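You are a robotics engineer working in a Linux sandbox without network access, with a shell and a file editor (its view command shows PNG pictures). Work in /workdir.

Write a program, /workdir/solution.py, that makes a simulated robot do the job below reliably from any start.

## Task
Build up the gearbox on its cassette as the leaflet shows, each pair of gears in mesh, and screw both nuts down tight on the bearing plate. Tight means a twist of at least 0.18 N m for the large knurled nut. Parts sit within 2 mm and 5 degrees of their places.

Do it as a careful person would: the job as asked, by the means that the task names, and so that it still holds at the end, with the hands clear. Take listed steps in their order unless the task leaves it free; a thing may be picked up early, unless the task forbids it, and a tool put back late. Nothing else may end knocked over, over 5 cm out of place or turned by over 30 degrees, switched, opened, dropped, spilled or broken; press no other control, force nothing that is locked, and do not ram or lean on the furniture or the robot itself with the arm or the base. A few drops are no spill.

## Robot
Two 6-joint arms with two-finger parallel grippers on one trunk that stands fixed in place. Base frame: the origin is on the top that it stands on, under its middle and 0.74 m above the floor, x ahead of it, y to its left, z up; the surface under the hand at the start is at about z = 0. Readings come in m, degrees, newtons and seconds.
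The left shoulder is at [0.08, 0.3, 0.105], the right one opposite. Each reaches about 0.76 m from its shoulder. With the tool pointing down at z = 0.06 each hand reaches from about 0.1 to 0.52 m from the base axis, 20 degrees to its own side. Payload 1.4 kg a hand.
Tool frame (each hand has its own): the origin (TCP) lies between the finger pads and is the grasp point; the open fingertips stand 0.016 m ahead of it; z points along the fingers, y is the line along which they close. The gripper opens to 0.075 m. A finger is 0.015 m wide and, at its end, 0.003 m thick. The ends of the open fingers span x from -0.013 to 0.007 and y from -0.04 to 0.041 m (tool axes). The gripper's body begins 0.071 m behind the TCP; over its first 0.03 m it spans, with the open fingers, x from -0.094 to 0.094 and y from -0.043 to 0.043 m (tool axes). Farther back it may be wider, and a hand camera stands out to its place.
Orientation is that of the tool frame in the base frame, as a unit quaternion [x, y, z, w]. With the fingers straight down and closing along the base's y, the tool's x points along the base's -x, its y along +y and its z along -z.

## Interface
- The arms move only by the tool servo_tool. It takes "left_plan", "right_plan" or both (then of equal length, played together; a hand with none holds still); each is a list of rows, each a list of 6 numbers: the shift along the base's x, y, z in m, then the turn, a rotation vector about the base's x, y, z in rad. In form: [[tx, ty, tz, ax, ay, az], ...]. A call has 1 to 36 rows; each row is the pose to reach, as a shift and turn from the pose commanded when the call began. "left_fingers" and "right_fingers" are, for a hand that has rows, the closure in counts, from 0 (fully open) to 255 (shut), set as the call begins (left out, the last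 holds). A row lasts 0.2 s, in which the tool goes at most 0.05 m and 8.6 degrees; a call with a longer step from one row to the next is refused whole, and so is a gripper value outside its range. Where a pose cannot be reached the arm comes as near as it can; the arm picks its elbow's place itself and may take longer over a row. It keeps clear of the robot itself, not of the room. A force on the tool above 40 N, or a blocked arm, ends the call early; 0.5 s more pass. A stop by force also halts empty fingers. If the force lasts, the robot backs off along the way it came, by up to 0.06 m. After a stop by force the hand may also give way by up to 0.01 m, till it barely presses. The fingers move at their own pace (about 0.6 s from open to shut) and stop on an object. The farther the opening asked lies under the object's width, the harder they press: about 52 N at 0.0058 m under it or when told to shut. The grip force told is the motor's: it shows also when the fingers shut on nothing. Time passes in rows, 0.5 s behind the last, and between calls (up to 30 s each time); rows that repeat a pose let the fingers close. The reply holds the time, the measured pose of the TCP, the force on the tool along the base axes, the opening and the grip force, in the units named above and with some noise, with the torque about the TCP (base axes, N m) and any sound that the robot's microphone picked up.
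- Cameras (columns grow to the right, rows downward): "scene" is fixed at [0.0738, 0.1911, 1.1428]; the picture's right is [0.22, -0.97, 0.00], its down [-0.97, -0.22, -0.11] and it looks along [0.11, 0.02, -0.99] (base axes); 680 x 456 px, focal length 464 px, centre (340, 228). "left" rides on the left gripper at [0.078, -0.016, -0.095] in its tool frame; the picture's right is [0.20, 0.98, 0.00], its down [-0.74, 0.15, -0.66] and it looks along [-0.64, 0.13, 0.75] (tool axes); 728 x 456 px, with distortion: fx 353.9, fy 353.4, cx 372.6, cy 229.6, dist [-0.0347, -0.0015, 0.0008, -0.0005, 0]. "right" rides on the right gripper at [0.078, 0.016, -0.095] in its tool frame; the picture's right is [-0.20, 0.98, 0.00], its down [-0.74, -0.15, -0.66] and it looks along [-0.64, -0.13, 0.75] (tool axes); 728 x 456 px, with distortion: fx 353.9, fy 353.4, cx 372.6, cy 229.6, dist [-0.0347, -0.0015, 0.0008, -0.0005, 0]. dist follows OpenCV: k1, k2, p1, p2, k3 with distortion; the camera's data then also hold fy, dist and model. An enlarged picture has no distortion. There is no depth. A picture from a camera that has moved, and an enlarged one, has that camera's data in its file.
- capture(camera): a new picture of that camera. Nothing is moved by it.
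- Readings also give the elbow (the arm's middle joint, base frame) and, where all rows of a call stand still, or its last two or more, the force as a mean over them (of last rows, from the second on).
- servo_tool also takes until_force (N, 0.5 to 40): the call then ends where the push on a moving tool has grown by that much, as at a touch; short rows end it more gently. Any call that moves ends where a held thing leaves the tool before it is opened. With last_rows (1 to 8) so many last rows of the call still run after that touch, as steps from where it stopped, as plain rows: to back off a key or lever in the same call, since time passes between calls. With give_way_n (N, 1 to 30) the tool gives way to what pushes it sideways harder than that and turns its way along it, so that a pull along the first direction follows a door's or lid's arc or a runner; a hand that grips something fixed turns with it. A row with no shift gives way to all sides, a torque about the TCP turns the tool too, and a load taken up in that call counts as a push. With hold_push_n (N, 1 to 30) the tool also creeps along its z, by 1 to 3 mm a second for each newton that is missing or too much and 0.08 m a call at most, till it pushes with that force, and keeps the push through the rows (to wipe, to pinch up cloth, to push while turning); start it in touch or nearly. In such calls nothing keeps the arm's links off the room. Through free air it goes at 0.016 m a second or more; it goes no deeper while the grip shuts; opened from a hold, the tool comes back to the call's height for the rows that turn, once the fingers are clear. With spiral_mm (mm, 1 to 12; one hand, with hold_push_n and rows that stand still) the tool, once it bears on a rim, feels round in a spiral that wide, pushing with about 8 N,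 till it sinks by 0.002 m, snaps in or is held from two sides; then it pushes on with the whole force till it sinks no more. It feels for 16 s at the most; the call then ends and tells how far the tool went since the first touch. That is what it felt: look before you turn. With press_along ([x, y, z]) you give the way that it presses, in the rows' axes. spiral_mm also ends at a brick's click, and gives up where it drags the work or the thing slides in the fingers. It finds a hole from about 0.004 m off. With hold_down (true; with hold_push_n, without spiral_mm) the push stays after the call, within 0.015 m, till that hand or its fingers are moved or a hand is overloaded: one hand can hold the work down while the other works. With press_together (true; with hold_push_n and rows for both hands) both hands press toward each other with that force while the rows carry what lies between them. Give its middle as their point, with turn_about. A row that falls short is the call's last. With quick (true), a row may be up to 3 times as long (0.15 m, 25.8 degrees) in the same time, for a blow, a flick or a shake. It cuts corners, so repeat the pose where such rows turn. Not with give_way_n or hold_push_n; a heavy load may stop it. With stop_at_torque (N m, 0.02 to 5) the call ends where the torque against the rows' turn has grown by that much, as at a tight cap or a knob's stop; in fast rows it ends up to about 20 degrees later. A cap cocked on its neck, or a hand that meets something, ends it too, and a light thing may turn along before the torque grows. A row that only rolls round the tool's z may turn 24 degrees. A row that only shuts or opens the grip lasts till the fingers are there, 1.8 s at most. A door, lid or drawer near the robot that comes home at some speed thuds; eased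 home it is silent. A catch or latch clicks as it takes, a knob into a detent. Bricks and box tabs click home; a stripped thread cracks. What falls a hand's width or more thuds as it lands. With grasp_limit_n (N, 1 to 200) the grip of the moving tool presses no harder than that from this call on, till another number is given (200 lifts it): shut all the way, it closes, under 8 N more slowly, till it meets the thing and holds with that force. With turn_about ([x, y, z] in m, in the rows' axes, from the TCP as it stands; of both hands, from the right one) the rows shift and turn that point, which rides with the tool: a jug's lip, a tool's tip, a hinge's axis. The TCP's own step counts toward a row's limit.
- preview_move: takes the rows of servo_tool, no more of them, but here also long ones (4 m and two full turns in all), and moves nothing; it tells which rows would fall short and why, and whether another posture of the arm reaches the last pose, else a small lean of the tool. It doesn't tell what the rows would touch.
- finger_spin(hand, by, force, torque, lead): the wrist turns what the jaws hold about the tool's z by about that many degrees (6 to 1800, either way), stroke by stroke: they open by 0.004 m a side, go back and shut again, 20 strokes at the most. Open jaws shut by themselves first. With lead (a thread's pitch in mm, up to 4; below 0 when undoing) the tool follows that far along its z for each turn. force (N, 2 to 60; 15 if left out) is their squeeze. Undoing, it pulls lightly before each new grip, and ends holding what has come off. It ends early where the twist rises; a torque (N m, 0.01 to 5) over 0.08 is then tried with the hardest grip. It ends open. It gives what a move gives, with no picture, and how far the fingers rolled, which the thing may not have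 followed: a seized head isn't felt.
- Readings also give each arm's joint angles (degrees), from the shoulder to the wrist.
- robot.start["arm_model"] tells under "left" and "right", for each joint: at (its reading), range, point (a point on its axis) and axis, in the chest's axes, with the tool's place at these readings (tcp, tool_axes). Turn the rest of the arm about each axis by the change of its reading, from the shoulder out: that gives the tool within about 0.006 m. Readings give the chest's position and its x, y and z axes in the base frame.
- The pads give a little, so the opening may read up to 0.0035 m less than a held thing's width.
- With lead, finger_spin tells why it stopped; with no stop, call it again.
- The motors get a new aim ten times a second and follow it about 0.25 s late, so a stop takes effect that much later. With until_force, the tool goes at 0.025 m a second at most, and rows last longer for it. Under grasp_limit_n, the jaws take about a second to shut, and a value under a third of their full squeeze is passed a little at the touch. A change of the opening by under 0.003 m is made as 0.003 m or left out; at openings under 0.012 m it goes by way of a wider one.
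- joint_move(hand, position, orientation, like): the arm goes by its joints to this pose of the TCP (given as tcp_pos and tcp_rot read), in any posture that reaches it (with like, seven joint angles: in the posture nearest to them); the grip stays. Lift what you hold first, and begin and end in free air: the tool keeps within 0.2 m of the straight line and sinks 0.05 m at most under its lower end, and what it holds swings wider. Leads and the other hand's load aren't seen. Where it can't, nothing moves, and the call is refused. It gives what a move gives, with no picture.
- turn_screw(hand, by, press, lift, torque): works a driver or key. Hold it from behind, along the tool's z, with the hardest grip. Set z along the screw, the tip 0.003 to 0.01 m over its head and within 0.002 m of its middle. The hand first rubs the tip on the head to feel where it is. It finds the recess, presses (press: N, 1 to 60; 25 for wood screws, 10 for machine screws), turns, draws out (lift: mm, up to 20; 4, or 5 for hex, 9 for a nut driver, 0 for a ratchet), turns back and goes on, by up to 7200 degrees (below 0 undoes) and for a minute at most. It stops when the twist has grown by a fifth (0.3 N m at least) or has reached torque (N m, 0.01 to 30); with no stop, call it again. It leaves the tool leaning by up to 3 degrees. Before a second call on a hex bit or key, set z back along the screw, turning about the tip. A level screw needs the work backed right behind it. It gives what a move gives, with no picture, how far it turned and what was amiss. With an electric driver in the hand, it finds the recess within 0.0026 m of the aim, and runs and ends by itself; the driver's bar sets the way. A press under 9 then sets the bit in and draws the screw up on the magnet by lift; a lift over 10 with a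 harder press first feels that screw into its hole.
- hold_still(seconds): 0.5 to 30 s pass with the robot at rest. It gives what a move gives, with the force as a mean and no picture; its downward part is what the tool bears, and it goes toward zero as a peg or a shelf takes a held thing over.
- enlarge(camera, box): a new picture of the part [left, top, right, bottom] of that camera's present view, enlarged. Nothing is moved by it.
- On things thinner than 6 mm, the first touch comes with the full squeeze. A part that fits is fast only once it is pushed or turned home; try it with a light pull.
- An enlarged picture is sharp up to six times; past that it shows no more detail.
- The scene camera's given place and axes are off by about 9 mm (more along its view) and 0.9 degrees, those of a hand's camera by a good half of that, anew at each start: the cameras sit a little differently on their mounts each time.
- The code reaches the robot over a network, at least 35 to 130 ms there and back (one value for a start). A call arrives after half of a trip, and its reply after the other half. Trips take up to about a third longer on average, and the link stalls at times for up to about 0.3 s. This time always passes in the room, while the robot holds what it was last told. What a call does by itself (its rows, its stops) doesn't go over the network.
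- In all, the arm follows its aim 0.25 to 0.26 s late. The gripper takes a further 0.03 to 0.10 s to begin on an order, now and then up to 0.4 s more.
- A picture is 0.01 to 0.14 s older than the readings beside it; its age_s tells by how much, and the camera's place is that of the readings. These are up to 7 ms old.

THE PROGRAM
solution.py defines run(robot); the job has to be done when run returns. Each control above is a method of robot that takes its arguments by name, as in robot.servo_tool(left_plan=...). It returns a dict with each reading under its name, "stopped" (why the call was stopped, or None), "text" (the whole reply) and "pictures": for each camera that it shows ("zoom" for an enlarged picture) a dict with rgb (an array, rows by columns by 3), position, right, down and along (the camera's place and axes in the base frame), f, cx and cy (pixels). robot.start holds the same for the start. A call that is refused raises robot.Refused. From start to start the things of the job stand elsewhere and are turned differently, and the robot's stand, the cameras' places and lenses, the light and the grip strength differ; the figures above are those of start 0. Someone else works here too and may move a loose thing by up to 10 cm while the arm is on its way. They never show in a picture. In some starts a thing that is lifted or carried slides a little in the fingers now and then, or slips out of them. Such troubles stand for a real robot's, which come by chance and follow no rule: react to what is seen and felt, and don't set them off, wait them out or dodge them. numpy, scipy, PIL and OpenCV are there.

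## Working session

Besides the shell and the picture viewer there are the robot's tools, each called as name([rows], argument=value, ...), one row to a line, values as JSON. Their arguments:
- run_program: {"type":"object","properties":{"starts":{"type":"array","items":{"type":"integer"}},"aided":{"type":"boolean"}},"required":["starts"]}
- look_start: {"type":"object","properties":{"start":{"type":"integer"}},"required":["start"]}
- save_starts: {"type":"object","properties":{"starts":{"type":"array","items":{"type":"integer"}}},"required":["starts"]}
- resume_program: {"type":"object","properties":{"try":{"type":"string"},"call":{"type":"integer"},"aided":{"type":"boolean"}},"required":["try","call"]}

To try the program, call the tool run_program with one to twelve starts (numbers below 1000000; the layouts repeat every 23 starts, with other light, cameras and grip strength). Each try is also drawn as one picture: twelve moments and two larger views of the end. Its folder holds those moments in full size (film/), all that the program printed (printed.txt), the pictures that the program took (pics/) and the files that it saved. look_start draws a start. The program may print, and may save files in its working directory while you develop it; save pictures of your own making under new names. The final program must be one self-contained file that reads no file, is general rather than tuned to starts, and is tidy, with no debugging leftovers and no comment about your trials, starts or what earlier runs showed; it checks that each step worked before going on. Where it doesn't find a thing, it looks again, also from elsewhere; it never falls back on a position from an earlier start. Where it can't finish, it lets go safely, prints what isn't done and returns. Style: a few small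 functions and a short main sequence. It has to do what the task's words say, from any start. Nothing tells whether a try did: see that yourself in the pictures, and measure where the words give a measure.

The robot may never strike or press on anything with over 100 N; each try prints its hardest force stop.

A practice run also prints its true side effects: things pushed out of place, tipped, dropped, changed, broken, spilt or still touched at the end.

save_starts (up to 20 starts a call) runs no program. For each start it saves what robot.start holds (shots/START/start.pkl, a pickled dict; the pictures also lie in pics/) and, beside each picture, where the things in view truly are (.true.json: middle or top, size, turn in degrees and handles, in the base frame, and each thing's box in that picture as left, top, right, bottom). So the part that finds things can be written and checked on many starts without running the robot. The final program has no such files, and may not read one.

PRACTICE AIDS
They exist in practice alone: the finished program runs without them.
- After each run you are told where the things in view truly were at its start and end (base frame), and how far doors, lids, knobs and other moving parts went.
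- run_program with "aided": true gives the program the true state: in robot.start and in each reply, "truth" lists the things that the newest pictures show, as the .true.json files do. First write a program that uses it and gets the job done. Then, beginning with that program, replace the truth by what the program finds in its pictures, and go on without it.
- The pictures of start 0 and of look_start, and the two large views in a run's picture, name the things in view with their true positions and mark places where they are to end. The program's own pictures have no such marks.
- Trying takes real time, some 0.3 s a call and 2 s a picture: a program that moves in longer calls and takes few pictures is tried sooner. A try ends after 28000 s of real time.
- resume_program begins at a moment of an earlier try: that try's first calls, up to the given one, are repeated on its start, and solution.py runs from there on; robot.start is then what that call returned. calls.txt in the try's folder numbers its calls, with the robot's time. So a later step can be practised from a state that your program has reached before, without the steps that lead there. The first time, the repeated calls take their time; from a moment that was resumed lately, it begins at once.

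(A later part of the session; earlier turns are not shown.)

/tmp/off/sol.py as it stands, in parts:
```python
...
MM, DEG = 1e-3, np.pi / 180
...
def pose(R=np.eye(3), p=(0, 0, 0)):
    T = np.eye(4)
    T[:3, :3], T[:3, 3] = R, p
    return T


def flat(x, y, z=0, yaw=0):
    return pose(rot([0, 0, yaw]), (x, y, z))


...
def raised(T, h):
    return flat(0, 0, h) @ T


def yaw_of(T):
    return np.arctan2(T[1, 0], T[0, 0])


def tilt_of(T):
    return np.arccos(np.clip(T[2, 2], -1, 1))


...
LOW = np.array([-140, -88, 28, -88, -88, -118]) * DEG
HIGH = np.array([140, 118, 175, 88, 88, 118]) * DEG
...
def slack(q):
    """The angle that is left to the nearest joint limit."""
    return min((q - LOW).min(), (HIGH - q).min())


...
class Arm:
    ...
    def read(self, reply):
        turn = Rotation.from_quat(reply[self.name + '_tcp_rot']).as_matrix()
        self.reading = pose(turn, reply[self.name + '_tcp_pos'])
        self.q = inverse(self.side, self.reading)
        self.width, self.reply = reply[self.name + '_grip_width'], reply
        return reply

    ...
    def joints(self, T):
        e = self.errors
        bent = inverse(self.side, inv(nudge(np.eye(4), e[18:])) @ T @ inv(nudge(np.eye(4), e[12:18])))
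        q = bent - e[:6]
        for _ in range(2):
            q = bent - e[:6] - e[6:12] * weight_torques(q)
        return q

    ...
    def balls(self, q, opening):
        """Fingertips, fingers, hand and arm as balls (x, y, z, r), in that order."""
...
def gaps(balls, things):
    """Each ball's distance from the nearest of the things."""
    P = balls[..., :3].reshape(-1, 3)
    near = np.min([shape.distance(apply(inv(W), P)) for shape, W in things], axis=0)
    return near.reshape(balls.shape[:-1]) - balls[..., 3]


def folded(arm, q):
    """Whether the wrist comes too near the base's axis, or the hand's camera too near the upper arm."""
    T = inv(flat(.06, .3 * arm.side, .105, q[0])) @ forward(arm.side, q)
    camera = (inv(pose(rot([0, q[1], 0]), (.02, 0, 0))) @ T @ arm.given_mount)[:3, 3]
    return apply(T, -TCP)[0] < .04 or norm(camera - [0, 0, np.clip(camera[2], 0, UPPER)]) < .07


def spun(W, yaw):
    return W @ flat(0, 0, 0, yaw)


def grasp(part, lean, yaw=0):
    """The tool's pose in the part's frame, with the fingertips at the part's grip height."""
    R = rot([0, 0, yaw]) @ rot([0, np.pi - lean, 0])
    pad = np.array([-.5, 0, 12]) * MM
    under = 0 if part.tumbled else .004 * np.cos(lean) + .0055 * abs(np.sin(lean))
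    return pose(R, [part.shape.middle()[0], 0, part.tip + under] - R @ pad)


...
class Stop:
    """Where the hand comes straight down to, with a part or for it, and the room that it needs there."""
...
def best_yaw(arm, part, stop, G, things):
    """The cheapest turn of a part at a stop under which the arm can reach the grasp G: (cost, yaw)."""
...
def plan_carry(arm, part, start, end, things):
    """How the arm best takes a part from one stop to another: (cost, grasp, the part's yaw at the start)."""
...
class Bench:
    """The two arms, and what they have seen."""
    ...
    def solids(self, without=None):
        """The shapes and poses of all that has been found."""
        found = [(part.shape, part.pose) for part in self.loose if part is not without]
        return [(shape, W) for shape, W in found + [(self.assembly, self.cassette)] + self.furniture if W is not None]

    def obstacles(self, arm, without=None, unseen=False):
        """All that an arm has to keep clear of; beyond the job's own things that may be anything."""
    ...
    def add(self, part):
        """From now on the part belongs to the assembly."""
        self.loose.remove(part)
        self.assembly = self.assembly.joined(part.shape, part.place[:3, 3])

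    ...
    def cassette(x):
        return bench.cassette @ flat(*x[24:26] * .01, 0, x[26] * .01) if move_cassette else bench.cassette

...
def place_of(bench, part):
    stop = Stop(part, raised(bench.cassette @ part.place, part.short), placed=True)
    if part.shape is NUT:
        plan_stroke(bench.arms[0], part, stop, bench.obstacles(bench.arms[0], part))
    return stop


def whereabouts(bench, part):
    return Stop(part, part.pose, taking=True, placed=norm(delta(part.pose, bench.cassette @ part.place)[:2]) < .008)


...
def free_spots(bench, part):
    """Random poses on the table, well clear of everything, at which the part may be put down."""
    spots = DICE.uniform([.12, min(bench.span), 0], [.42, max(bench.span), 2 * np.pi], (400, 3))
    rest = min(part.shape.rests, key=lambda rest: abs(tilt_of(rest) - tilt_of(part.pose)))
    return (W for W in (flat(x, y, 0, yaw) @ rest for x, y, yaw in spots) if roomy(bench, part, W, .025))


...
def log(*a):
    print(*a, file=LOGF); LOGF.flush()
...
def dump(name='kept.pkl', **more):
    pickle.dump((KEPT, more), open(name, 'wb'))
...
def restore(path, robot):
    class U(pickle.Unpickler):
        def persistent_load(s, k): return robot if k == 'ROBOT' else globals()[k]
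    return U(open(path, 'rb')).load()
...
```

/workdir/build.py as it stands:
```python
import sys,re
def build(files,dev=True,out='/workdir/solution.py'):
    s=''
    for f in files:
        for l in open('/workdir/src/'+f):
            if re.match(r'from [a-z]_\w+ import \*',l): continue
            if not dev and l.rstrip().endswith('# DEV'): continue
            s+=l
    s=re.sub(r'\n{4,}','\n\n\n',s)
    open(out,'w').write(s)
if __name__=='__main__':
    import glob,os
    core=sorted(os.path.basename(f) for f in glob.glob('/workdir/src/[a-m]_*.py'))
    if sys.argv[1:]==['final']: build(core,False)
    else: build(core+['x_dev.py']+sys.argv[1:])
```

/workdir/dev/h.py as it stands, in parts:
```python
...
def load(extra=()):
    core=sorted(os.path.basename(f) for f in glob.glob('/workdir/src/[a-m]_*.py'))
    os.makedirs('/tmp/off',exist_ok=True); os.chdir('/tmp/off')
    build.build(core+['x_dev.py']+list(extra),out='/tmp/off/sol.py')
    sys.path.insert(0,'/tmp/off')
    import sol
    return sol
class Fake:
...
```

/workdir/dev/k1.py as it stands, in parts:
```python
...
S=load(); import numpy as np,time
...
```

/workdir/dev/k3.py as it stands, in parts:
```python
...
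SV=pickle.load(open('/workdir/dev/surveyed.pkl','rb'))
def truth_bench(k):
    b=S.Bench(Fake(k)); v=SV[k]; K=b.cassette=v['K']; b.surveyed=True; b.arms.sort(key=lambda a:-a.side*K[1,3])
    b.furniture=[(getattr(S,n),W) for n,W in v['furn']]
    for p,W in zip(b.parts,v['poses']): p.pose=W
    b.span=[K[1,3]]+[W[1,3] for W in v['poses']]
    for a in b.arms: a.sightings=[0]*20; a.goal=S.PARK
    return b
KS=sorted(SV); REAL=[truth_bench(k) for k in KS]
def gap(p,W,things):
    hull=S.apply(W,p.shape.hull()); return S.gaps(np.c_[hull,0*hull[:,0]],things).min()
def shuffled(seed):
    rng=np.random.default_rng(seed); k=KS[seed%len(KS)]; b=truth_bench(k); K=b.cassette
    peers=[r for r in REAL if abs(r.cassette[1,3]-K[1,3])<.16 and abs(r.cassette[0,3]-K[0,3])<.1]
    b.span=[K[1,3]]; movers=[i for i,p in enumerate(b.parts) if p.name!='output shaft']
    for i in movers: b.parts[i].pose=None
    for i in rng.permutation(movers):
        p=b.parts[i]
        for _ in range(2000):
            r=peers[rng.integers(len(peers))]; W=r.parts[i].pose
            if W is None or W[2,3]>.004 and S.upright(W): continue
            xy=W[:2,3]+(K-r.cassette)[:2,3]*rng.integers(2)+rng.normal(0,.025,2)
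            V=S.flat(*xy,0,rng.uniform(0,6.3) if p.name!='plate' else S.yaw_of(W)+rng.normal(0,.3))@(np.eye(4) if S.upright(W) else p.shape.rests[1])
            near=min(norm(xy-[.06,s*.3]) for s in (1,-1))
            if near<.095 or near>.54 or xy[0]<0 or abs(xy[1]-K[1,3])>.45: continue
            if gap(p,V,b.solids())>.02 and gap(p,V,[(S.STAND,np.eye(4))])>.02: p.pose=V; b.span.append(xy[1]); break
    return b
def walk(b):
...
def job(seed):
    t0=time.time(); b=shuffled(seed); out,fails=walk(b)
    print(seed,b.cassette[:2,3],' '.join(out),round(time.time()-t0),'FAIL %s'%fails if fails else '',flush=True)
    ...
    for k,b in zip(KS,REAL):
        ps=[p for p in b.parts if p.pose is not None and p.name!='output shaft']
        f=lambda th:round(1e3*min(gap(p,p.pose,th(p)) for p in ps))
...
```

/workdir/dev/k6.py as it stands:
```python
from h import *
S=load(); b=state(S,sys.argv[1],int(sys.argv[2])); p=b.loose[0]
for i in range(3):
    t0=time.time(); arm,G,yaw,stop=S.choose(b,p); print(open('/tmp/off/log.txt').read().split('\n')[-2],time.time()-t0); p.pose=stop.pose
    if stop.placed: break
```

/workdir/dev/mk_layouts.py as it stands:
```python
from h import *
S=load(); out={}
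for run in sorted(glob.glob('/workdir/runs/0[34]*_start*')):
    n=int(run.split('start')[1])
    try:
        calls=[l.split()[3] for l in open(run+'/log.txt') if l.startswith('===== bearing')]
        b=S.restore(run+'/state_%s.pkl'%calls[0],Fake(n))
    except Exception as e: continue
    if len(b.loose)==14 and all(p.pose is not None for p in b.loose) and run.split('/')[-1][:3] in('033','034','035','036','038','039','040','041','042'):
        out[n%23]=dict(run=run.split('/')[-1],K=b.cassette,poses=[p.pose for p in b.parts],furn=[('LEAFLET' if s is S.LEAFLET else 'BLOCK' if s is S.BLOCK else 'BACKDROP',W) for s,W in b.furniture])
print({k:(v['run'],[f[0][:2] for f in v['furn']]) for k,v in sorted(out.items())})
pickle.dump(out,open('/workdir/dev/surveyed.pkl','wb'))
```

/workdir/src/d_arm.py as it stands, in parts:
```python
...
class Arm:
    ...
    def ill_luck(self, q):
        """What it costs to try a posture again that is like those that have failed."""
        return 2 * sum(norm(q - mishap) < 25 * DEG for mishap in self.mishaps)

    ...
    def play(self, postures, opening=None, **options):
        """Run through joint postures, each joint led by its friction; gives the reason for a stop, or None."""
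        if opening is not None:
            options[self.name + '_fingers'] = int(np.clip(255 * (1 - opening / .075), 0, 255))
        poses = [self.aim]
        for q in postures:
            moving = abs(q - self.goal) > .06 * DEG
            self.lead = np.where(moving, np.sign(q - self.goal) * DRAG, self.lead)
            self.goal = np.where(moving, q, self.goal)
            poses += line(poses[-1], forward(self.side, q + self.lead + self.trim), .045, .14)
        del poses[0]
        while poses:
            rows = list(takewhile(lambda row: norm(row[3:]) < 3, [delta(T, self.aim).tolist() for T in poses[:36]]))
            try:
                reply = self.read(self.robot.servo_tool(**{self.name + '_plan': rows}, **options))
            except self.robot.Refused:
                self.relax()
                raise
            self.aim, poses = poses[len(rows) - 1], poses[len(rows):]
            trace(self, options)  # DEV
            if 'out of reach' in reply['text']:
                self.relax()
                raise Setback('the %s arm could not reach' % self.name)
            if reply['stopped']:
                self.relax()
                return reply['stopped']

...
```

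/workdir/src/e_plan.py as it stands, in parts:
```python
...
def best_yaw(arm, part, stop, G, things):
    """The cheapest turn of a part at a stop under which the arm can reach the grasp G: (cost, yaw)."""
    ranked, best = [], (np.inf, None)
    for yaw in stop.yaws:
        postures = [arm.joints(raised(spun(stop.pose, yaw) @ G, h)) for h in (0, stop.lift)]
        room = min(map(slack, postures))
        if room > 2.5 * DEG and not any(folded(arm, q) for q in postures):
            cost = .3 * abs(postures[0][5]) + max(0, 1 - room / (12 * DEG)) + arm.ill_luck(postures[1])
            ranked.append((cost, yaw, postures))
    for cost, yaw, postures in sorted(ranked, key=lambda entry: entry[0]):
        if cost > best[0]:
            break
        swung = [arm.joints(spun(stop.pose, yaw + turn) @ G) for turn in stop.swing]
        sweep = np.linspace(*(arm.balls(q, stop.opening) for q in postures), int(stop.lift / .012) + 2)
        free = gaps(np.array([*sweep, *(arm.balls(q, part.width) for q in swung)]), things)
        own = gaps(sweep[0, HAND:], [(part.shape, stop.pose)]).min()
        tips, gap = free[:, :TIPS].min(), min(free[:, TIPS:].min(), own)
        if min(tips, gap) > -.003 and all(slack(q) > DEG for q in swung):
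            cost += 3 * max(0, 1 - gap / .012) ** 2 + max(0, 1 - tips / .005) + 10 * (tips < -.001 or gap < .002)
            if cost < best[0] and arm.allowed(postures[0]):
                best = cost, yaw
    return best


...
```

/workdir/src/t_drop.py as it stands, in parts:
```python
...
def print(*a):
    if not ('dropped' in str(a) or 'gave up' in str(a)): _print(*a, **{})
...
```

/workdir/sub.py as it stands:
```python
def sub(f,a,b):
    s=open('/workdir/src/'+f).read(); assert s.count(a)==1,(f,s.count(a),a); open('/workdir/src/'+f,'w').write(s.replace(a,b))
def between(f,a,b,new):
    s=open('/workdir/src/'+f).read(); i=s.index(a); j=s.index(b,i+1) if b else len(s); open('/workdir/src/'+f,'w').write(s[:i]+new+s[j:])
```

```bash
cd /workdir/dev && sed -i 's/for p in b.parts/for p in b.loose/' mk_layouts.py && python3 mk_layouts.py && export OMP_NUM_THREADS=1 OPENBLAS_NUM_THREADS=1 && python3 k3.py
```

```text
{0: ('042_start0', ['LE', 'BL']), 1: ('041_start93', ['LE', 'BL', 'BL']), 2: ('035_start48', ['LE']), 3: ('038_start72', ['LE', 'BL']), 4: ('041_start96', ['LE', 'BL', 'BL']), 5: ('042_start5', ['LE', 'BL']), 6: ('035_start52', ['LE', 'BL']), 7: ('042_start7', ['LE', 'BL']), 8: ('035_start54', ['LE', 'BL']), 9: ('042_start9', ['LE', 'BL', 'BL']), 10: ('038_start79', ['LE', 'BL']), 11: ('038_start80', ['LE', 'BL']), 12: ('038_start81', ['LE', 'BL']), 13: ('042_start13', ['LE', 'BL']), 14: ('038_start83', ['LE', 'BL']), 15: ('038_start84', ['LE', 'BL']), 16: ('041_start85', ['LE', 'BL', 'BL']), 17: ('041_start86', ['LE', 'BL']), 18: ('041_start87', ['LE', 'BL']), 19: ('041_start88', ['LE', 'BL', 'BL']), 20: ('042_start20', ['LE', 'BL', 'BL', 'BL']), 21: ('041_start90', ['LE', 'BL']), 22: ('041_start91', ['LE', 'BL'])}
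0 [0.31 0.15] 13 parts 49 cass 20 leaf 42 block 39 stand 48 reach [0.15 0.51]
1 [0.31 0.15] 13 parts 25 cass 0 leaf 33 block 26 stand 80 reach [0.15 0.49]
2 [0.31 0.16] 13 parts 45 cass 13 leaf 41 block 41 stand 41 reach [0.1  0.46]
3 [0.31 0.15] 13 parts 26 cass 1 leaf 35 block 31 stand 48 reach [0.14 0.5 ]
4 [0.26 0.11] 13 parts 26 cass 32 leaf 30 block 23 stand 5 reach [0.13 0.46]
5 [0.32 0.11] 13 parts 37 cass 53 leaf 41 block 35 stand 36 reach [0.1  0.46]
6 [0.33 0.15] 13 parts 29 cass 23 leaf 28 block 27 stand 28 reach [0.14 0.45]
7 [0.3 0.1] 13 parts 41 cass 12 leaf 56 block 34 stand 54 reach [0.12 0.43]
8 [0.32 0.16] 13 parts 31 cass 40 leaf 27 block 33 stand 94 reach [0.18 0.47]
9 [0.32 0.16] 13 parts 40 cass 19 leaf 29 block 25 stand 39 reach [0.15 0.52]
10 [0.32 0.17] 13 parts 31 cass 13 leaf 38 block 27 stand 51 reach [0.15 0.51]
11 [0.29 0.16] 13 parts 45 cass 29 leaf 29 block 30 stand 28 reach [0.1  0.43]
12 [0.32 0.16] 13 parts 44 cass 29 leaf 54 block 25 stand 7 reach [0.14 0.48]
13 [ 0.26 -0.4 ] 13 parts 33 cass 26 leaf 76 block 24 stand 25 reach [0.13 0.45]
14 [0.3  0.16] 13 parts 43 cass 37 leaf 43 block 32 stand 67 reach [0.16 0.5 ]
15 [0.3  0.16] 13 parts 42 cass 37 leaf 45 block 31 stand 54 reach [0.16 0.47]
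16 [ 0.26 -0.29] 13 parts 21 cass 18 leaf 60 block 54 stand 4 reach [0.09 0.45]
17 [0.25 0.11] 13 parts 31 cass 11 leaf 38 block 75 stand 27 reach [0.12 0.39]
18 [ 0.31 -0.24] 13 parts 25 cass 32 leaf 46 block 58 stand 12 reach [0.11 0.42]
19 [0.33 0.16] 13 parts 34 cass 19 leaf 39 block 55 stand 54 reach [0.19 0.52]
20 [0.32 0.11] 13 parts 23 cass 27 leaf 28 block 28 stand 83 reach [0.15 0.47]
21 [ 0.31 -0.24] 13 parts 33 cass 41 leaf 56 block 62 stand 47 reach [0.13 0.48]
22 [0.32 0.16] 13 parts 25 cass 2 leaf 33 block 37 stand 58 reach [0.12 0.51]
```

```bash
cd /workdir/dev && python3 - <<'E'
s=open('k3.py').read()
s=s.replace("if gap(p,V,b.solids())>.02 and gap(p,V,[(S.STAND,np.eye(4))])>.02:","if gap(p,V,[t for t in b.solids() if t[0] is not S.CASSETTE])>.022 and gap(p,V,[(S.STAND,np.eye(4)),(S.CASSETTE,K)])>.008:")
s=s.replace("near>.54","near>.525")
open('k3.py','w').write(s)
E
export OMP_NUM_THREADS=1 OPENBLAS_NUM_THREADS=1; timeout 570 python3 k3.py 0 46 > /tmp/k3a.txt 2>&1; cat /tmp/k3a.txt | cut -c1-220
```

```text
1 [0.31 0.15] 10 0 10 10 20 10 20 30 10 20 10 X20>10 10 10 36 
0 [0.31 0.15] 10 0 10 10 20 10 20 20 10 10 10 30>10 10 10 38 
2 [0.31 0.16] 0 10 10 10 20 30 20 30 10 10 10 30 10 10 35 
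3 [0.31 0.15] 0 0 10 10 20 40 20 10 10 10 10 10>10 10 10 39 
4 [0.26 0.11] 0 10 10 10 20 50 20 10 10 10 10 X0>10 10 10 39 
5 [0.32 0.11] 0 0 10 10 20 20 20 10 10 10 10 30 10 X10>20 61 
6 [0.33 0.15] 10 10 10 10 20 10 20 10 20 10 10 X0>10 10 10 36 
7 [0.3 0.1] 0 0 10 10 20 40 20 30 10 10 10 20 10 20 33 
8 [0.32 0.16] 0 10 10 10 20 30 20 30 10 10 10 0 10 10 31 
9 [0.32 0.16] 0 10 10 20 20 10 20 30 10 10 10 X10>10 10 10 41 
10 [0.32 0.17] 0 10 101>65 10 40 10 20 30 10 50 10 0 10 30>10 56 
11 [0.29 0.16] 0 10 10 10 20 10 0 40 10 20 10 X40>10 10 10 41 
12 [0.32 0.16] 0 10 10 10 20 10 20 10 10 20 10 20 10 10 34 
13 [ 0.26 -0.4 ] 0 10 10 10 20 10 20 10 10 10 10 ? 10 10 36 
14 [0.3  0.16] 10 0 10 10 20 30 20 10 10 10 10 X10>10 10 10 38 
15 [0.3  0.16] 0 10 10 10 20 10 20 10 10 10 10 30 20>10 10 42 
16 [ 0.26 -0.29] 0 10 10 10 0 10 0 10 10 10 10 #grasp#grasp#grasp#grasp 10 10 33 FAIL [('plate', array([ 0.32, -0.47]), 0)]
17 [0.25 0.11] 0 10 20 10 20 20 20 10 10 20 10 40 10 10 35 
18 [ 0.31 -0.24] 0 0 0 20 20 20 20 10 10 10 10 10 10 10 39 
19 [0.33 0.16] 0 10 10 10 20 10 20 20 10 10 10 X10>10 10 10 37 
20 [0.32 0.11] 0 10 10 10 20 40 20 10 10 50 10 10>10 10 20 42 
21 [ 0.31 -0.24] 40 0 20 20 20 10 20 10 10 10 10 0 10 10 38 
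22 [0.32 0.16] 0 10 10 10 20 30 20 10 10 50 10 20 10 30>10 42 
23 [0.31 0.15] 0 10 10 10 20 30 20 20 10 10 10 X10>10 10 20>10 39 
24 [0.31 0.15] 10 0 10 10 20 10 20 30 10 10 10 20 10 20>10 42 
25 [0.31 0.16] 10 10 20 10 20 10 20 20 20 20 10 0 10 30>10 43 
26 [0.31 0.15] 10 10 10 10 20 30 20 10 20 10 10 X0>10 10 20>10 41 
27 [0.26 0.11] 0 10 10 10 20 0 20 40 10 10 10 20 10 10 38 
```

```bash
cd /workdir/dev && export OMP_NUM_THREADS=1 OPENBLAS_NUM_THREADS=1; cat > k4.py <<'E'
from k3 import *
seed,name=int(sys.argv[1]),sys.argv[2]
b=shuffled(seed)
for p in list(b.loose):
    if p.name==name: break
    b.add(p)
print(p.pose[:3,3],S.yaw_of(p.pose)/DEG,S.tilt_of(p.pose)/DEG,'span',min(b.span),max(b.span),[(q.name,q.pose[:2,3]) for q in b.loose[1:] if q.pose is not None and norm(q.pose[:2,3]-p.pose[:2,3])<.15],[W[:3,3] for _,W in b.furniture])
st=S.whereabouts(b,p)
for arm in b.arms:
  things=b.obstacles(arm,p)
  for lean in S.LEANS:
    for y in (0,np.pi)[:1+len(p.shape.boxes)]:
        G=S.grasp(p,lean,y); res=[]
        for yaw in st.yaws:
            q=[arm.joints(S.raised(S.spun(st.pose,yaw)@G,h)) for h in (0,st.lift)]
            if min(map(S.slack,q))>-20*DEG: res.append((min(map(S.slack,q))/DEG,any(S.folded(arm,x) for x in q),[round(1e3*S.gaps(arm.balls(q[0],st.opening),[t]).min()) for t in things],q[0]/DEG))
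        if res: print(arm.name,round(lean/DEG),round(y/DEG),S.best_yaw(arm,p,st,G,things)[0],max(res,key=lambda r:r[0]))
E
python3 k4.py 16 plate
```

```text
[ 0.32 -0.48  0.  ] 11.869651881233464 0.0 span -0.6213073900060879 0.01461009434615649 [] [array([ 0.46, -0.22,  0.  ]), array([ 0.37, -0.16, -0.  ]), array([ 0.2 ,  0.16, -0.  ])]
right 0 0 0.7112310119974425 (np.float64(25.933705653096762), False, [2, 158, 209, 536, 505, 431, 155, 53, 77, 204, 534], array([-28.47,  20.68, 104.76,  54.56,  -0.  , -40.34]))
right 0 180 inf (np.float64(-10.334302713155987), False, [3, 146, 180, 515, 532, 432, 195, 53, 88, 219, 528], array([-39.8 ,   8.41, 120.53,  51.06,   0.  , 128.33]))
right 10 0 0.6803609690466899 (np.float64(33.93102474097675), False, [3, 149, 199, 523, 511, 432, 165, 54, 97, 209, 531], array([-32.09,  13.64, 112.88,  46.25,  -6.92, -43.53]))
right 10 180 inf (np.float64(-15.39957653806292), False, [3, 155, 191, 527, 528, 432, 187, 54, 65, 214, 533], array([-35.17,  13.93, 112.49,  60.43,   7.3 , 133.4 ]))
right -10 0 0.645623428511479 (np.float64(17.152455419511146), False, [3, 155, 219, 547, 500, 430, 146, 54, 57, 201, 533], array([-25.44,  28.34,  95.98,  63.66,   6.04, -36.89]))
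right -10 180 inf (np.float64(-5.6704615029086645), False, [3, 133, 169, 504, 537, 433, 198, 54, 113, 223, 523], array([-44.86,   4.28, 127.67,  42.53,  -8.35, 123.67]))
right 20 0 0.6584617923829318 (np.float64(41.64220218121785), False, [3, 131, 189, 511, 518, 433, 177, 54, 116, 214, 526], array([-36.31,   7.57, 120.59,  38.2 , -14.77, -46.4 ]))
right -20 0 0.9248893036747706 (np.float64(7.972282718745236), False, [3, 147, 228, 557, 496, 425, 140, 54, 22, 198, 529], array([-22.97,  36.66,  86.8 ,  73.17,  11.27, -33.19]))
right -20 180 inf (np.float64(-1.4858038060791972), False, [3, 121, 159, 497, 542, 434, 198, 54, 125, 228, 519], array([-50.15,   2.03, 134.11,  34.17, -17.58, 119.49]))
right 30 0 0.6462745638107199 (np.float64(47.13764492644516), False, [3, 115, 179, 498, 526, 434, 189, 54, 124, 220, 519], array([-41.07,   2.74, 127.86,  30.21, -23.51, -48.91]))
right -30 0 inf (np.float64(-1.6283690114484464), False, [3, 141, 230, 567, 494, 412, 136, 54, -7, 196, 521], array([-21.  ,  45.53,  77.2 ,  83.15,  15.74, -29.23]))
right -30 180 inf (np.float64(2.10670223992996), False, [3, 103, 151, 498, 545, 435, 198, 54, 125, 231, 519], array([-55.33,   1.99, 139.76,  25.64, -27.45, 115.89]))
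right 40 0 0.6438068283054665 (np.float64(40.3029083608187), False, [3, 104, 170, 488, 534, 434, 198, 54, 125, 226, 513], array([-46.22,  -0.53, 134.7 ,  21.91, -33.07, -50.89]))
right -40 0 inf (np.float64(-11.670992124902702), False, [1, 137, 232, 579, 483, 396, 133, 54, -19, 195, 511], array([-19.48,  54.91,  67.06,  93.65,  19.54, -25.02]))
right -40 180 13.906778757847967 (np.float64(4.911119729093788), False, [1, 86, 144, 508, 545, 435, 198, 53, 125, 231, 526], array([-60.04,   4.4 , 144.53,  16.47, -37.66, 113.09]))
right 50 0 14.132649776304161 (np.float64(33.91500335293667), False, [-1, 99, 163, 483, 542, 435, 198, 54, 125, 231, 510], array([-51.51,  -1.86, 141.08,  12.67, -43.22, -52.05]))
left 0 0 inf (np.float64(-14.25), False, [-8, 12, 55, 30, 271, 113, 106, -28, 151, 46, 103], array([-68.25,  79.18,  13.75,  87.07,  -0.  , -80.12]))
left 0 180 inf (np.float64(-14.25), False, [-8, 40, 57, 63, 267, 129, 111, -13, 134, 28, 109], array([-74.29,  79.04,  13.75,  87.21,   0.  ,  93.84]))
left 10 0 inf (np.float64(-14.25), False, [-9, 6, 57, 37, 276, 120, 107, -28, 153, 51, 106], array([-70.43,  78.69,  13.75,  86.2 ,  -9.91, -82.18]))
left 10 180 inf (np.float64(-14.25), False, [-9, 49, 57, 81, 256, 124, 105, -26, 122, 10, 108], array([-72.08,  78.7 ,  13.75,  88.62,   9.94,  96.15]))
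left -10 0 inf (np.float64(-14.25), False, [-9, 22, 51, 30, 259, 105, 108, -13, 150, 45, 98], array([-66.19,  79.93,  13.75,  88.41,   9.78, -77.88]))
left -10 180 inf (np.float64(-14.25), False, [-8, 30, 57, 43, 279, 133, 123, -13, 150, 48, 109], array([-76.42,  79.67,  13.75,  86.28, -10.  ,  91.73]))
left 20 0 inf (np.float64(-14.25), False, [-9, 12, 58, 51, 282, 126, 111, -20, 159, 57, 108], array([-72.65,  78.63,  13.75,  85.63, -19.9 , -84.17]))
left 20 180 inf (np.float64(-14.25), False, [-10, 53, 56, 79, 248, 118, 103, -36, 115, -4, 105], array([-69.86,  78.79,  13.75,  90.46,  19.78,  98.8 ]))
left -20 0 inf (np.float64(-14.25), False, [-11, 35, 46, 38, 247, 96, 89, -13, 133, 47, 92], array([-64.31,  81.05,  13.75,  90.17,  19.4 , -75.33]))
left -20 180 inf (np.float64(-14.25), False, [-10, 9, 56, 25, 292, 135, 137, -13, 167, 67, 109], array([-78.4 ,  80.7 ,  13.75,  85.65, -20.  ,  89.71]))
left 30 0 inf (np.float64(-14.25), False, [-10, 9, 58, 58, 289, 131, 118, -13, 166, 67, 109], array([-74.85,  79.  ,  13.75,  85.36, -29.95, -86.22]))
left 30 180 inf (np.float64(-14.25), False, [-13, 57, 54, 81, 241, 111, 107, -25, 114, -5, 102], array([-67.7 ,  79.32,  13.75,  92.9 ,  29.46, 102.  ]))
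left -30 0 inf (np.float64(-14.25), False, [-12, 49, 39, 52, 234, 85, 69, -13, 112, 29, 85], array([-62.66,  82.52,  13.75,  92.49,  28.81, -72.27]))
left -30 180 inf (np.float64(-14.25), False, [-11, -9, 53, 8, 305, 136, 129, -12, 175, 77, 107], array([-80.16,  82.09,  13.75,  85.33, -29.98,  87.65]))
left 40 0 inf (np.float64(-14.25), False, [-24, 11, 57, 38, 297, 134, 128, -13, 176, 77, 109], array([-76.95,  79.78,  13.75,  85.48, -39.99, -88.46]))
left 40 180 inf (np.float64(-14.25), False, [-24, 64, 50, 84, 238, 102, 102, -13, 119, 1, 97], array([-65.68,  80.27,  13.75,  96.23,  38.88, 106.08]))
left -40 0 inf (np.float64(-14.25), False, [-12, 65, 31, 67, 222, 74, 53, -13, 94, 5, 77], array([-61.28,  84.29,  13.75,  95.63,  37.97, -68.43]))
left -40 180 inf (np.float64(-14.25), False, [-12, -25, 50, -6, 298, 135, 121, -11, 167, 67, 104], array([-81.65,  83.8 ,  13.75,  85.4 , -39.91,  85.41]))
left 50 0 inf (np.float64(-14.25), False, [-24, 4, 55, 20, 305, 136, 135, -13, 181, 82, 108], array([-78.88,  80.96,  13.75,  86.18, -49.99, -91.17]))
left 50 180 inf (np.float64(-15.304916906052679), False, [-24, 72, 43, 87, 237, 92, 83, -13, 127, 16, 90], array([-63.86,  81.64,  13.75, 100.98,  47.94, 111.59]))
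```

```bash
cd /workdir/dev && export OMP_NUM_THREADS=1 OPENBLAS_NUM_THREADS=1; (timeout 3000 python3 - > /tmp/k3b.txt 2>&1 <<'E' &
from k3 import *
for s in range(28,100): job(s)
E
) ; cat > k5.py <<'E'
from k3 import *
seed,name=int(sys.argv[1]),sys.argv[2]
b=shuffled(seed)
for p in list(b.loose):
    if p.name==name: break
    b.add(p)
main=b.arms[0]; things=b.obstacles(main,p); place=S.place_of(b,p); st=S.whereabouts(b,p)
print('place',[[round(S.best_yaw(main,p,place,S.grasp(p,l,y),things)[0],1) for l in S.LEANS] for y in (0,np.pi)])
n=0
for W in S.free_spots(b,p):
    n+=1
    c1=[S.plan_carry(a,p,st,S.Stop(p,W),b.obstacles(a,p))[0] for a in b.arms]; c2=S.plan_carry(main,p,S.Stop(p,W,taking=True),place,things)[0]
    if min(c1)+c2<99: print(n,W[:2,3],round(S.yaw_of(W)/DEG),np.round(c1,1),round(c2,1))
print(n)
E
python3 k5.py 16 plate
```

```text
place [[inf, inf, inf, inf, inf, inf, inf, inf, inf, inf], [inf, inf, inf, inf, inf, inf, inf, inf, inf, inf]]
102
```

```bash
cd /workdir/dev && export OMP_NUM_THREADS=1 OPENBLAS_NUM_THREADS=1; sed -e 's/^st=S.whereabouts(b,p)/st=S.place_of(b,p)/; s/for arm in b.arms:/for arm in b.arms[:1]:/; s/S.LEANS:/S.LEANS[:7]:/' k4.py > k6.py; python3 k6.py 16 plate; python3 - <<'E'
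from k3 import *
print(SV[16]['K'][:3,3],S.yaw_of(SV[16]['K'])/DEG,[(n,W[:3,3]) for n,W in SV[16]['furn']])
b=truth_bench(16); print(walk(b))
E
```

```text
[ 0.32 -0.48  0.  ] 11.869651881233464 0.0 span -0.6213073900060879 0.01461009434615649 [] [array([ 0.46, -0.22,  0.  ]), array([ 0.37, -0.16, -0.  ]), array([ 0.2 ,  0.16, -0.  ])]
right 0 0 inf (np.float64(2.3315102112135233), False, [110, 85, 303, 462, 383, 282, 164, 14, 206, 138, 385], array([-10.71, -16.14, 118.25,  77.89,   0.  ,  79.07]))
right 0 180 inf (np.float64(2.4819283441374425), False, [109, 85, 294, 442, 370, 266, 164, 14, 206, 138, 376], array([ 14.41, -15.57, 117.85,  77.72,  -0.  , -75.82]))
right 10 0 inf (np.float64(1.1428212627032723), False, [110, 86, 280, 444, 364, 258, 164, 14, 206, 139, 361], array([ -1.56, -16.96, 117.52,  79.12,  10.  ,  88.19]))
right 10 180 inf (np.float64(1.7378769961667277), False, [110, 85, 312, 471, 385, 285, 165, 14, 206, 139, 394], array([  5.4 , -16.97, 117.54,  78.53,  -9.96, -84.74]))
right -10 0 inf (np.float64(1.797750337862931), False, [110, 85, 319, 470, 404, 306, 165, 14, 206, 139, 409], array([-18.99, -13.41, 118.41,  78.32,  -9.44,  70.51]))
right -10 180 inf (np.float64(1.551526043741007), False, [110, 86, 277, 407, 340, 249, 164, 14, 206, 138, 360], array([ 22.42, -12.35, 117.61,  78.56,   9.25, -67.5 ]))
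right 20 0 inf (np.float64(-1.5645255114695746), False, [110, 86, 257, 430, 345, 235, 164, 15, 206, 139, 339], array([  7.79, -15.72, 116.66,  81.8 ,  19.82,  98.04]))
right 20 180 inf (np.float64(-0.522622654085324), False, [110, 85, 321, 485, 402, 304, 165, 14, 206, 140, 413], array([ -3.97, -16.33, 117.09,  80.77, -19.94, -94.46]))
right -20 0 inf (np.float64(0.2635285213766272), False, [110, 85, 283, 472, 425, 307, 165, 14, 206, 140, 434], array([-25.98,  -9.1 , 118.5 ,  79.74, -17.87,  62.35]))
right -20 180 inf (np.float64(-0.3155640858618693), False, [110, 87, 257, 381, 308, 231, 164, 15, 206, 136, 339], array([ 29.12,  -7.66, 117.32,  80.32,  17.42, -59.58]))
right 30 0 inf (np.float64(-5.823454014632613), False, [110, 87, 236, 418, 328, 212, 164, 16, 206, 140, 319], array([ 16.59, -12.46, 115.73,  85.97,  28.67, 108.73]))
right 30 180 inf (np.float64(-4.409331669196561), False, [110, 85, 308, 476, 418, 308, 165, 15, 206, 141, 432], array([ -12.95,  -13.61,  116.53,   84.58,  -29.13, -105.13]))
right -30 0 inf (np.float64(-1.9893367408188536), False, [110, 84, 253, 482, 425, 308, 165, 13, 198, 141, 435], array([-31.58,  -3.52, 118.55,  81.9 , -25.14,  54.39]))
right -30 180 inf (np.float64(-2.8404735040813422), False, [110, 87, 215, 357, 279, 213, 164, 16, 206, 120, 298], array([ 34.43,  -1.82, 117.03,  82.77,  24.43, -51.87]))
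[ 0.26 -0.29  0.  ] -89.77377498914778 [('LEAFLET', array([ 0.46, -0.22,  0.  ])), ('BLOCK', array([ 0.37, -0.16, -0.  ])), ('BLOCK', array([ 0.2 ,  0.16, -0.  ]))]
(['10', '0', '10', '10', '30>0', '10', '0', '10', '10', '10', '10', '#grasp#grasp#grasp#grasp', '10', '10'], [('plate', array([ 0.32, -0.52]), 0)])
```

```bash
cd /workdir/dev && export OMP_NUM_THREADS=1 OPENBLAS_NUM_THREADS=1; cat > mk_err.py <<'E'
from h import *
S=load(); out={}
print([j['range'] for j in Fake(0).start['arm_model']['left']['joints']] if 'joints' in Fake(0).start['arm_model']['left'] else Fake(0).start['arm_model']['left'])
for run in sorted(glob.glob('/workdir/runs/0[34]*_start*')):
    n=int(run.split('start')[1])
    try:
        calls=[l.split()[3] for l in open(run+'/log.txt') if l.startswith('===== bearing')]
        b=S.restore(run+'/state_%s.pkl'%calls[0],Fake(n))
    except Exception as e: continue
    out[n]=(b.arms[0].errors,b.cassette)
pickle.dump(out,open('/workdir/dev/errors.pkl','wb'))
E=np.array([e for e,_ in out.values()]); print(len(E)); print('mean',E.mean(0)[:12]/S.DEG); print('sd',E.std(0)[:12]/S.DEG); print(E.mean(0)[12:]*1e3,E.std(0)[12:]*1e3)
E
python3 mk_err.py; cat > k7.py <<'E'
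from k3 import *
ER=[e for e,_ in pickle.load(open('/workdir/dev/errors.pkl','rb')).values()]
for k in map(int,sys.argv[1:]):
    b=truth_bench(k); arm=b.arms[0]; res=[]
    for p in list(b.loose):
        if p.name in('plate',):
            st=S.Stop(p,S.raised(b.cassette@p.place,p.short),placed=True); sl=[]
            for e in ER:
                arm.errors=e
                sl.append(max(min(S.slack(arm.joints(S.raised(st.pose@S.grasp(p,l,y),h))) for h in (0,st.lift)) for l in S.LEANS for y in (0,np.pi))/DEG)
            print(k,b.cassette[:2,3],p.name,np.sort(sl).round(1)[[0,1,2,3,5,10,20,len(sl)//2,-1]])
        b.add(p)
E
python3 k7.py 16 13 18 21 4 17 0 5
```

```text
{'at': [0.5, 25.28, 0.0, 76.55, 79.14, 89.48, 0.6], 'range': [[-148.0, 173.0], [-88.0, 118.0], [0.0, 0.0], [2.0, 175.0], [-88.0, 88.0], [2.0, 178.0], [-118.0, 118.0]], 'point': [[0.06, 0.3, -0.0409], [0.08, 0.2998, 0.0], [0.08, 0.2998, 0.0], [0.1927, 0.2988, 0.2388], [0.4448, 0.2966, 0.2472], [0.4831, 0.2963, 0.1726], [0.443, 0.2963, 0.138]], 'axis': [[0.0, 0.0, -1.0], [0.0087, 1.0, 0.0], [0.0, 0.0, 0.0], [0.0087, 1.0, 0.0], [0.0087, 1.0, 0.0], [0.9998, -0.0087, -0.017], [0.0171, 0.0089, 0.9998]], 'slides': [False, False, False, False, False, False, False], 'tcp': [0.3967, 0.2951, 0.0077], 'tool_axes': [[-0.9999, -0.0017, 0.0171], [-0.0019, 1.0, -0.0089], [-0.0171, -0.0089, -0.9998]]}
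52
mean [-0.05  0.01 -0.28 -0.26 -0.38 -0.05 -0.    0.08  0.09  0.16 -0.42  0.  ]
sd [0.38 0.4  0.99 1.99 1.25 1.97 0.   0.03 0.14 0.14 0.22 0.  ]
[  0.54   0.1   -0.5    0.41  -1.36  -0.09   0.     0.    -0.91  -0.45 -14.74  -0.03] [0.24 0.2  1.08 2.69 2.73 0.68 0.   0.   2.51 3.73 6.61 0.36]
16 [ 0.26 -0.29] plate [-1.1 -0.8 -0.7  0.1  0.3  1.6  1.9  2.5  6.2]
13 [ 0.26 -0.4 ] plate [ 6.5  6.6  6.8  7.2  7.7  9.   9.5  9.9 13.8]
18 [ 0.31 -0.24] plate [ 2.6  2.7  2.7  3.7  3.9  4.9  5.6  5.9 10. ]
21 [ 0.31 -0.24] plate [ 2.8  2.8  2.9  3.7  4.   5.   5.8  6.1 10.2]
4 [0.26 0.11] plate [29.9 29.9 30.4 30.7 31.6 32.  33.6 33.9 37.9]
17 [0.25 0.11] plate [30.2 30.2 30.7 31.  31.9 32.2 33.9 34.2 38.2]
0 [0.31 0.15] plate [17.3 17.4 17.7 18.  18.9 19.3 20.9 21.2 25.3]
5 [0.32 0.11] plate [29.  29.1 29.5 29.8 30.7 31.  32.7 33.  36.9]
```

```bash
cd /workdir && python3 - <<'E'
from sub import *
sub('d_arm.py',"        for q in postures:\n            moving","        for q in np.clip(postures, LOW + DEG, HIGH - DEG):\n            moving")
sub('e_plan.py',"""        room = min(map(slack, postures))
        if room > 2.5 * DEG and not any(folded(arm, q) for q in postures):
            cost = .3 * abs(postures[0][5]) + max(0, 1 - room / (12 * DEG)) + arm.ill_luck(postures[1])
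            ranked.append((cost, yaw, postures))
""","""        room = min(map(slack, postures)) / DEG  # high over a stop, the hand may fall a little short
        if room > -2 and slack(postures[0]) > 2.5 * DEG and not any(folded(arm, q) for q in postures):
            cost = .3 * abs(postures[0][5]) + max(0, 1 - room / 12) + 2 * max(0, 2.5 - room) + arm.ill_luck(postures[1])
            ranked.append((cost, yaw, postures))
""")
E
cd dev; cat /tmp/k3b.txt | grep -c .; grep -E "#|FAIL" /tmp/k3b.txt | cut -c1-200; cat > k8.py <<'E'
from k3 import *
ER=[e for e,_ in pickle.load(open('/workdir/dev/errors.pkl','rb')).values()]
ER=sorted(ER,key=lambda e:e[3]+e[2]); ER=[ER[0],ER[-1]]
for x in (.212,.262,.312,.362):
  for y in (-.446,-.396,-.346,-.296,-.246,-.196,-.096,.004,.054,.104,.204,.254,.304,.354):
    row=[]
    for e in ER:
        b=S.Bench(Fake(0)); K=b.cassette=S.flat(x,y,0,-np.pi/2); b.surveyed=True; b.arms.sort(key=lambda a:-a.side*y); b.span=[y,y-.35,y+.35]
        b.furniture=[(S.LEAFLET,K@S.flat(0,.222)@S.LEANING)]; arm=b.arms[0]; arm.errors=e; o=[]
        for i,p in enumerate(list(b.loose)):
            if i in(0,2,3,4,9,10,11,12,13):
                try:
                    st=S.place_of(b,p); c=S.plan_carry(arm,p,st,st,b.obstacles(arm,p))[0]/2
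                except S.Setback: c=np.inf
                if c>3: o.append('%d:%.0f'%(i,c))
            b.add(p)
        row.append(' '.join(o))
    if any(row): print(x,y,row,flush=True)
E
export OMP_NUM_THREADS=1 OPENBLAS_NUM_THREADS=1; time timeout 560 python3 k8.py
```

```text
4
28 [0.32 0.11] 0 0 10 10 20 20 20 10#free 20 10 20 10 40 10 20 42 
0.212 -0.346 ['4:14 11:8', '4:3']
0.212 -0.296 ['4:16 11:inf', '4:11']
0.212 -0.246 ['4:12 11:7', '4:3']
0.212 0.254 ['4:15 11:8', '4:14']
0.212 0.304 ['4:9 11:inf', '']
0.212 0.354 ['4:12 11:7', '']
0.262 -0.346 ['4:10', '4:3']
0.262 -0.296 ['4:14 11:5', '4:3']
0.262 -0.246 ['4:4', '']
0.262 0.304 ['11:5', '']
0.262 0.354 ['4:4', '']
0.362 0.304 ['11:3', '']
real	5m40.381s
user	5m35.586s
sys	0m0.744s
```

```bash
cd /workdir/dev && pgrep -af "python3" | cut -c1-80; wc -l /tmp/k3b.txt; pkill -f "python3 -$"; python3 - <<'E'
s=open('k3.py').read()
s=s.replace("    b.span=[K[1,3]]; movers","    for a in b.arms: a.errors=ER[rng.integers(len(ER))]\n    b.span=[K[1,3]]; movers")
s=s.replace("KS=sorted(SV);","ER=[e for e,_ in pickle.load(open('/workdir/dev/errors.pkl','rb')).values()]\nKS=sorted(SV);")
open('k3.py','w').write(s)
E
export OMP_NUM_THREADS=1 OPENBLAS_NUM_THREADS=1; python3 k3.py 100 192 > /tmp/k3c.txt 2>&1; grep -c . /tmp/k3c.txt; grep -E "#|FAIL|Error" /tmp/k3c.txt | cut -c1-220
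```

```text
12397 timeout 3000 python3 -
12 /tmp/k3b.txt
Still running in the background as job /tmp/bash_jobs.1000/f7833901fd46 (pid 12470).
```

```bash
grep -c . /tmp/k3c.txt; grep -E "#|FAIL|Error" /tmp/k3c.txt | cut -c1-220; sleep 560; grep -c . /tmp/k3c.txt
```

```text
54
78
```

```bash
grep -c . /tmp/k3c.txt; grep -E "#|FAIL|Error" /tmp/k3c.txt /tmp/k3b.txt | cut -c1-240; grep -c "?" /tmp/k3c.txt
```

```text
92
/tmp/k3c.txt:155 [0.25 0.11] 10 10 10 10 20 20 20 40 10 10 10 #grasp#grasp#grasp#grasp 10 10 40 FAIL [('plate', array([ 0.54, -0.18]), 0)]
/tmp/k3b.txt:28 [0.32 0.11] 0 0 10 10 20 20 20 10#free 20 10 20 10 40 10 20 42 
/tmp/k3b.txt:39 [ 0.26 -0.29] 10 10 10 10 0 10 0 10 10 10 10 #grasp#grasp#grasp#grasp 10 10 35 FAIL [('plate', array([ 0.31, -0.56]), 0)]
0
```

```bash
cd /workdir/dev && export OMP_NUM_THREADS=1 OPENBLAS_NUM_THREADS=1; python3 k4.py 155 plate | sed 's/np.float64//' | grep -v "^left" | cut -c1-190 | head -14
```

```text
[ 0.54 -0.18  0.  ] -159.13666251507271 0.0 span -0.2310622460446417 0.5516734112017438 [] [array([0.45, 0.08, 0.  ]), array([ 0.39,  0.31, -0.  ])]
right 0 180 inf ((-13.857640872302163), False, [-2, 137, 95, 437, 732, 251, 309, 227, -27, 401], array([15.02, 72.81, 14.14, 94.85, -0.27, -4.96]))
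right 10 180 inf ((7.529546611407945), False, [3, 137, 85, 429, 733, 255, 342, 244, -29, 404], array([14.64, 54.79, 47.09, 69.94, -1.37, -5.22]))
right -10 180 inf ((-17.942925824225686), False, [-2, 138, 97, 441, 732, 240, 304, 223, -20, 398], array([ 15.34,  75.03,  14.17, 102.62,   0.71,  -4.57]))
right 20 180 inf ((32.03311189738499), False, [3, 144, 73, 428, 738, 252, 362, 235, -20, 405], array([14.21, 41.48, 71.81, 48.64, -2.59, -5.33]))
right 30 180 inf ((50.88707945852275), False, [3, 151, 64, 433, 745, 249, 353, 228, -13, 407], array([13.73, 32.38, 89.64, 30.03, -3.89, -5.23]))
right 40 180 inf ((68.95515316166956), False, [3, 155, 56, 443, 751, 247, 346, 223, -12, 408], array([ 13.2 ,  25.93, 104.45,  11.81,  -5.25,  -4.9 ]))
right 50 180 inf ((57.86507822678878), False, [-1, 144, 52, 457, 758, 244, 342, 220, -6, 410], array([ 12.65,  22.1 , 117.13,  -6.94,  -6.62,  -4.29]))
```

```bash
cd /workdir/dev && python3 k2.py 16 2>&1 | tail -6; cd ..; python3 build.py
```

```text
blue input gear 24 375 3.8
plate 25 418 6.0
nut: the wrist feels a twist of 0.40 N m
nut 94 640 5.9
nut: the wrist feels a twist of 0.40 N m
nut 114 882 10.8
```

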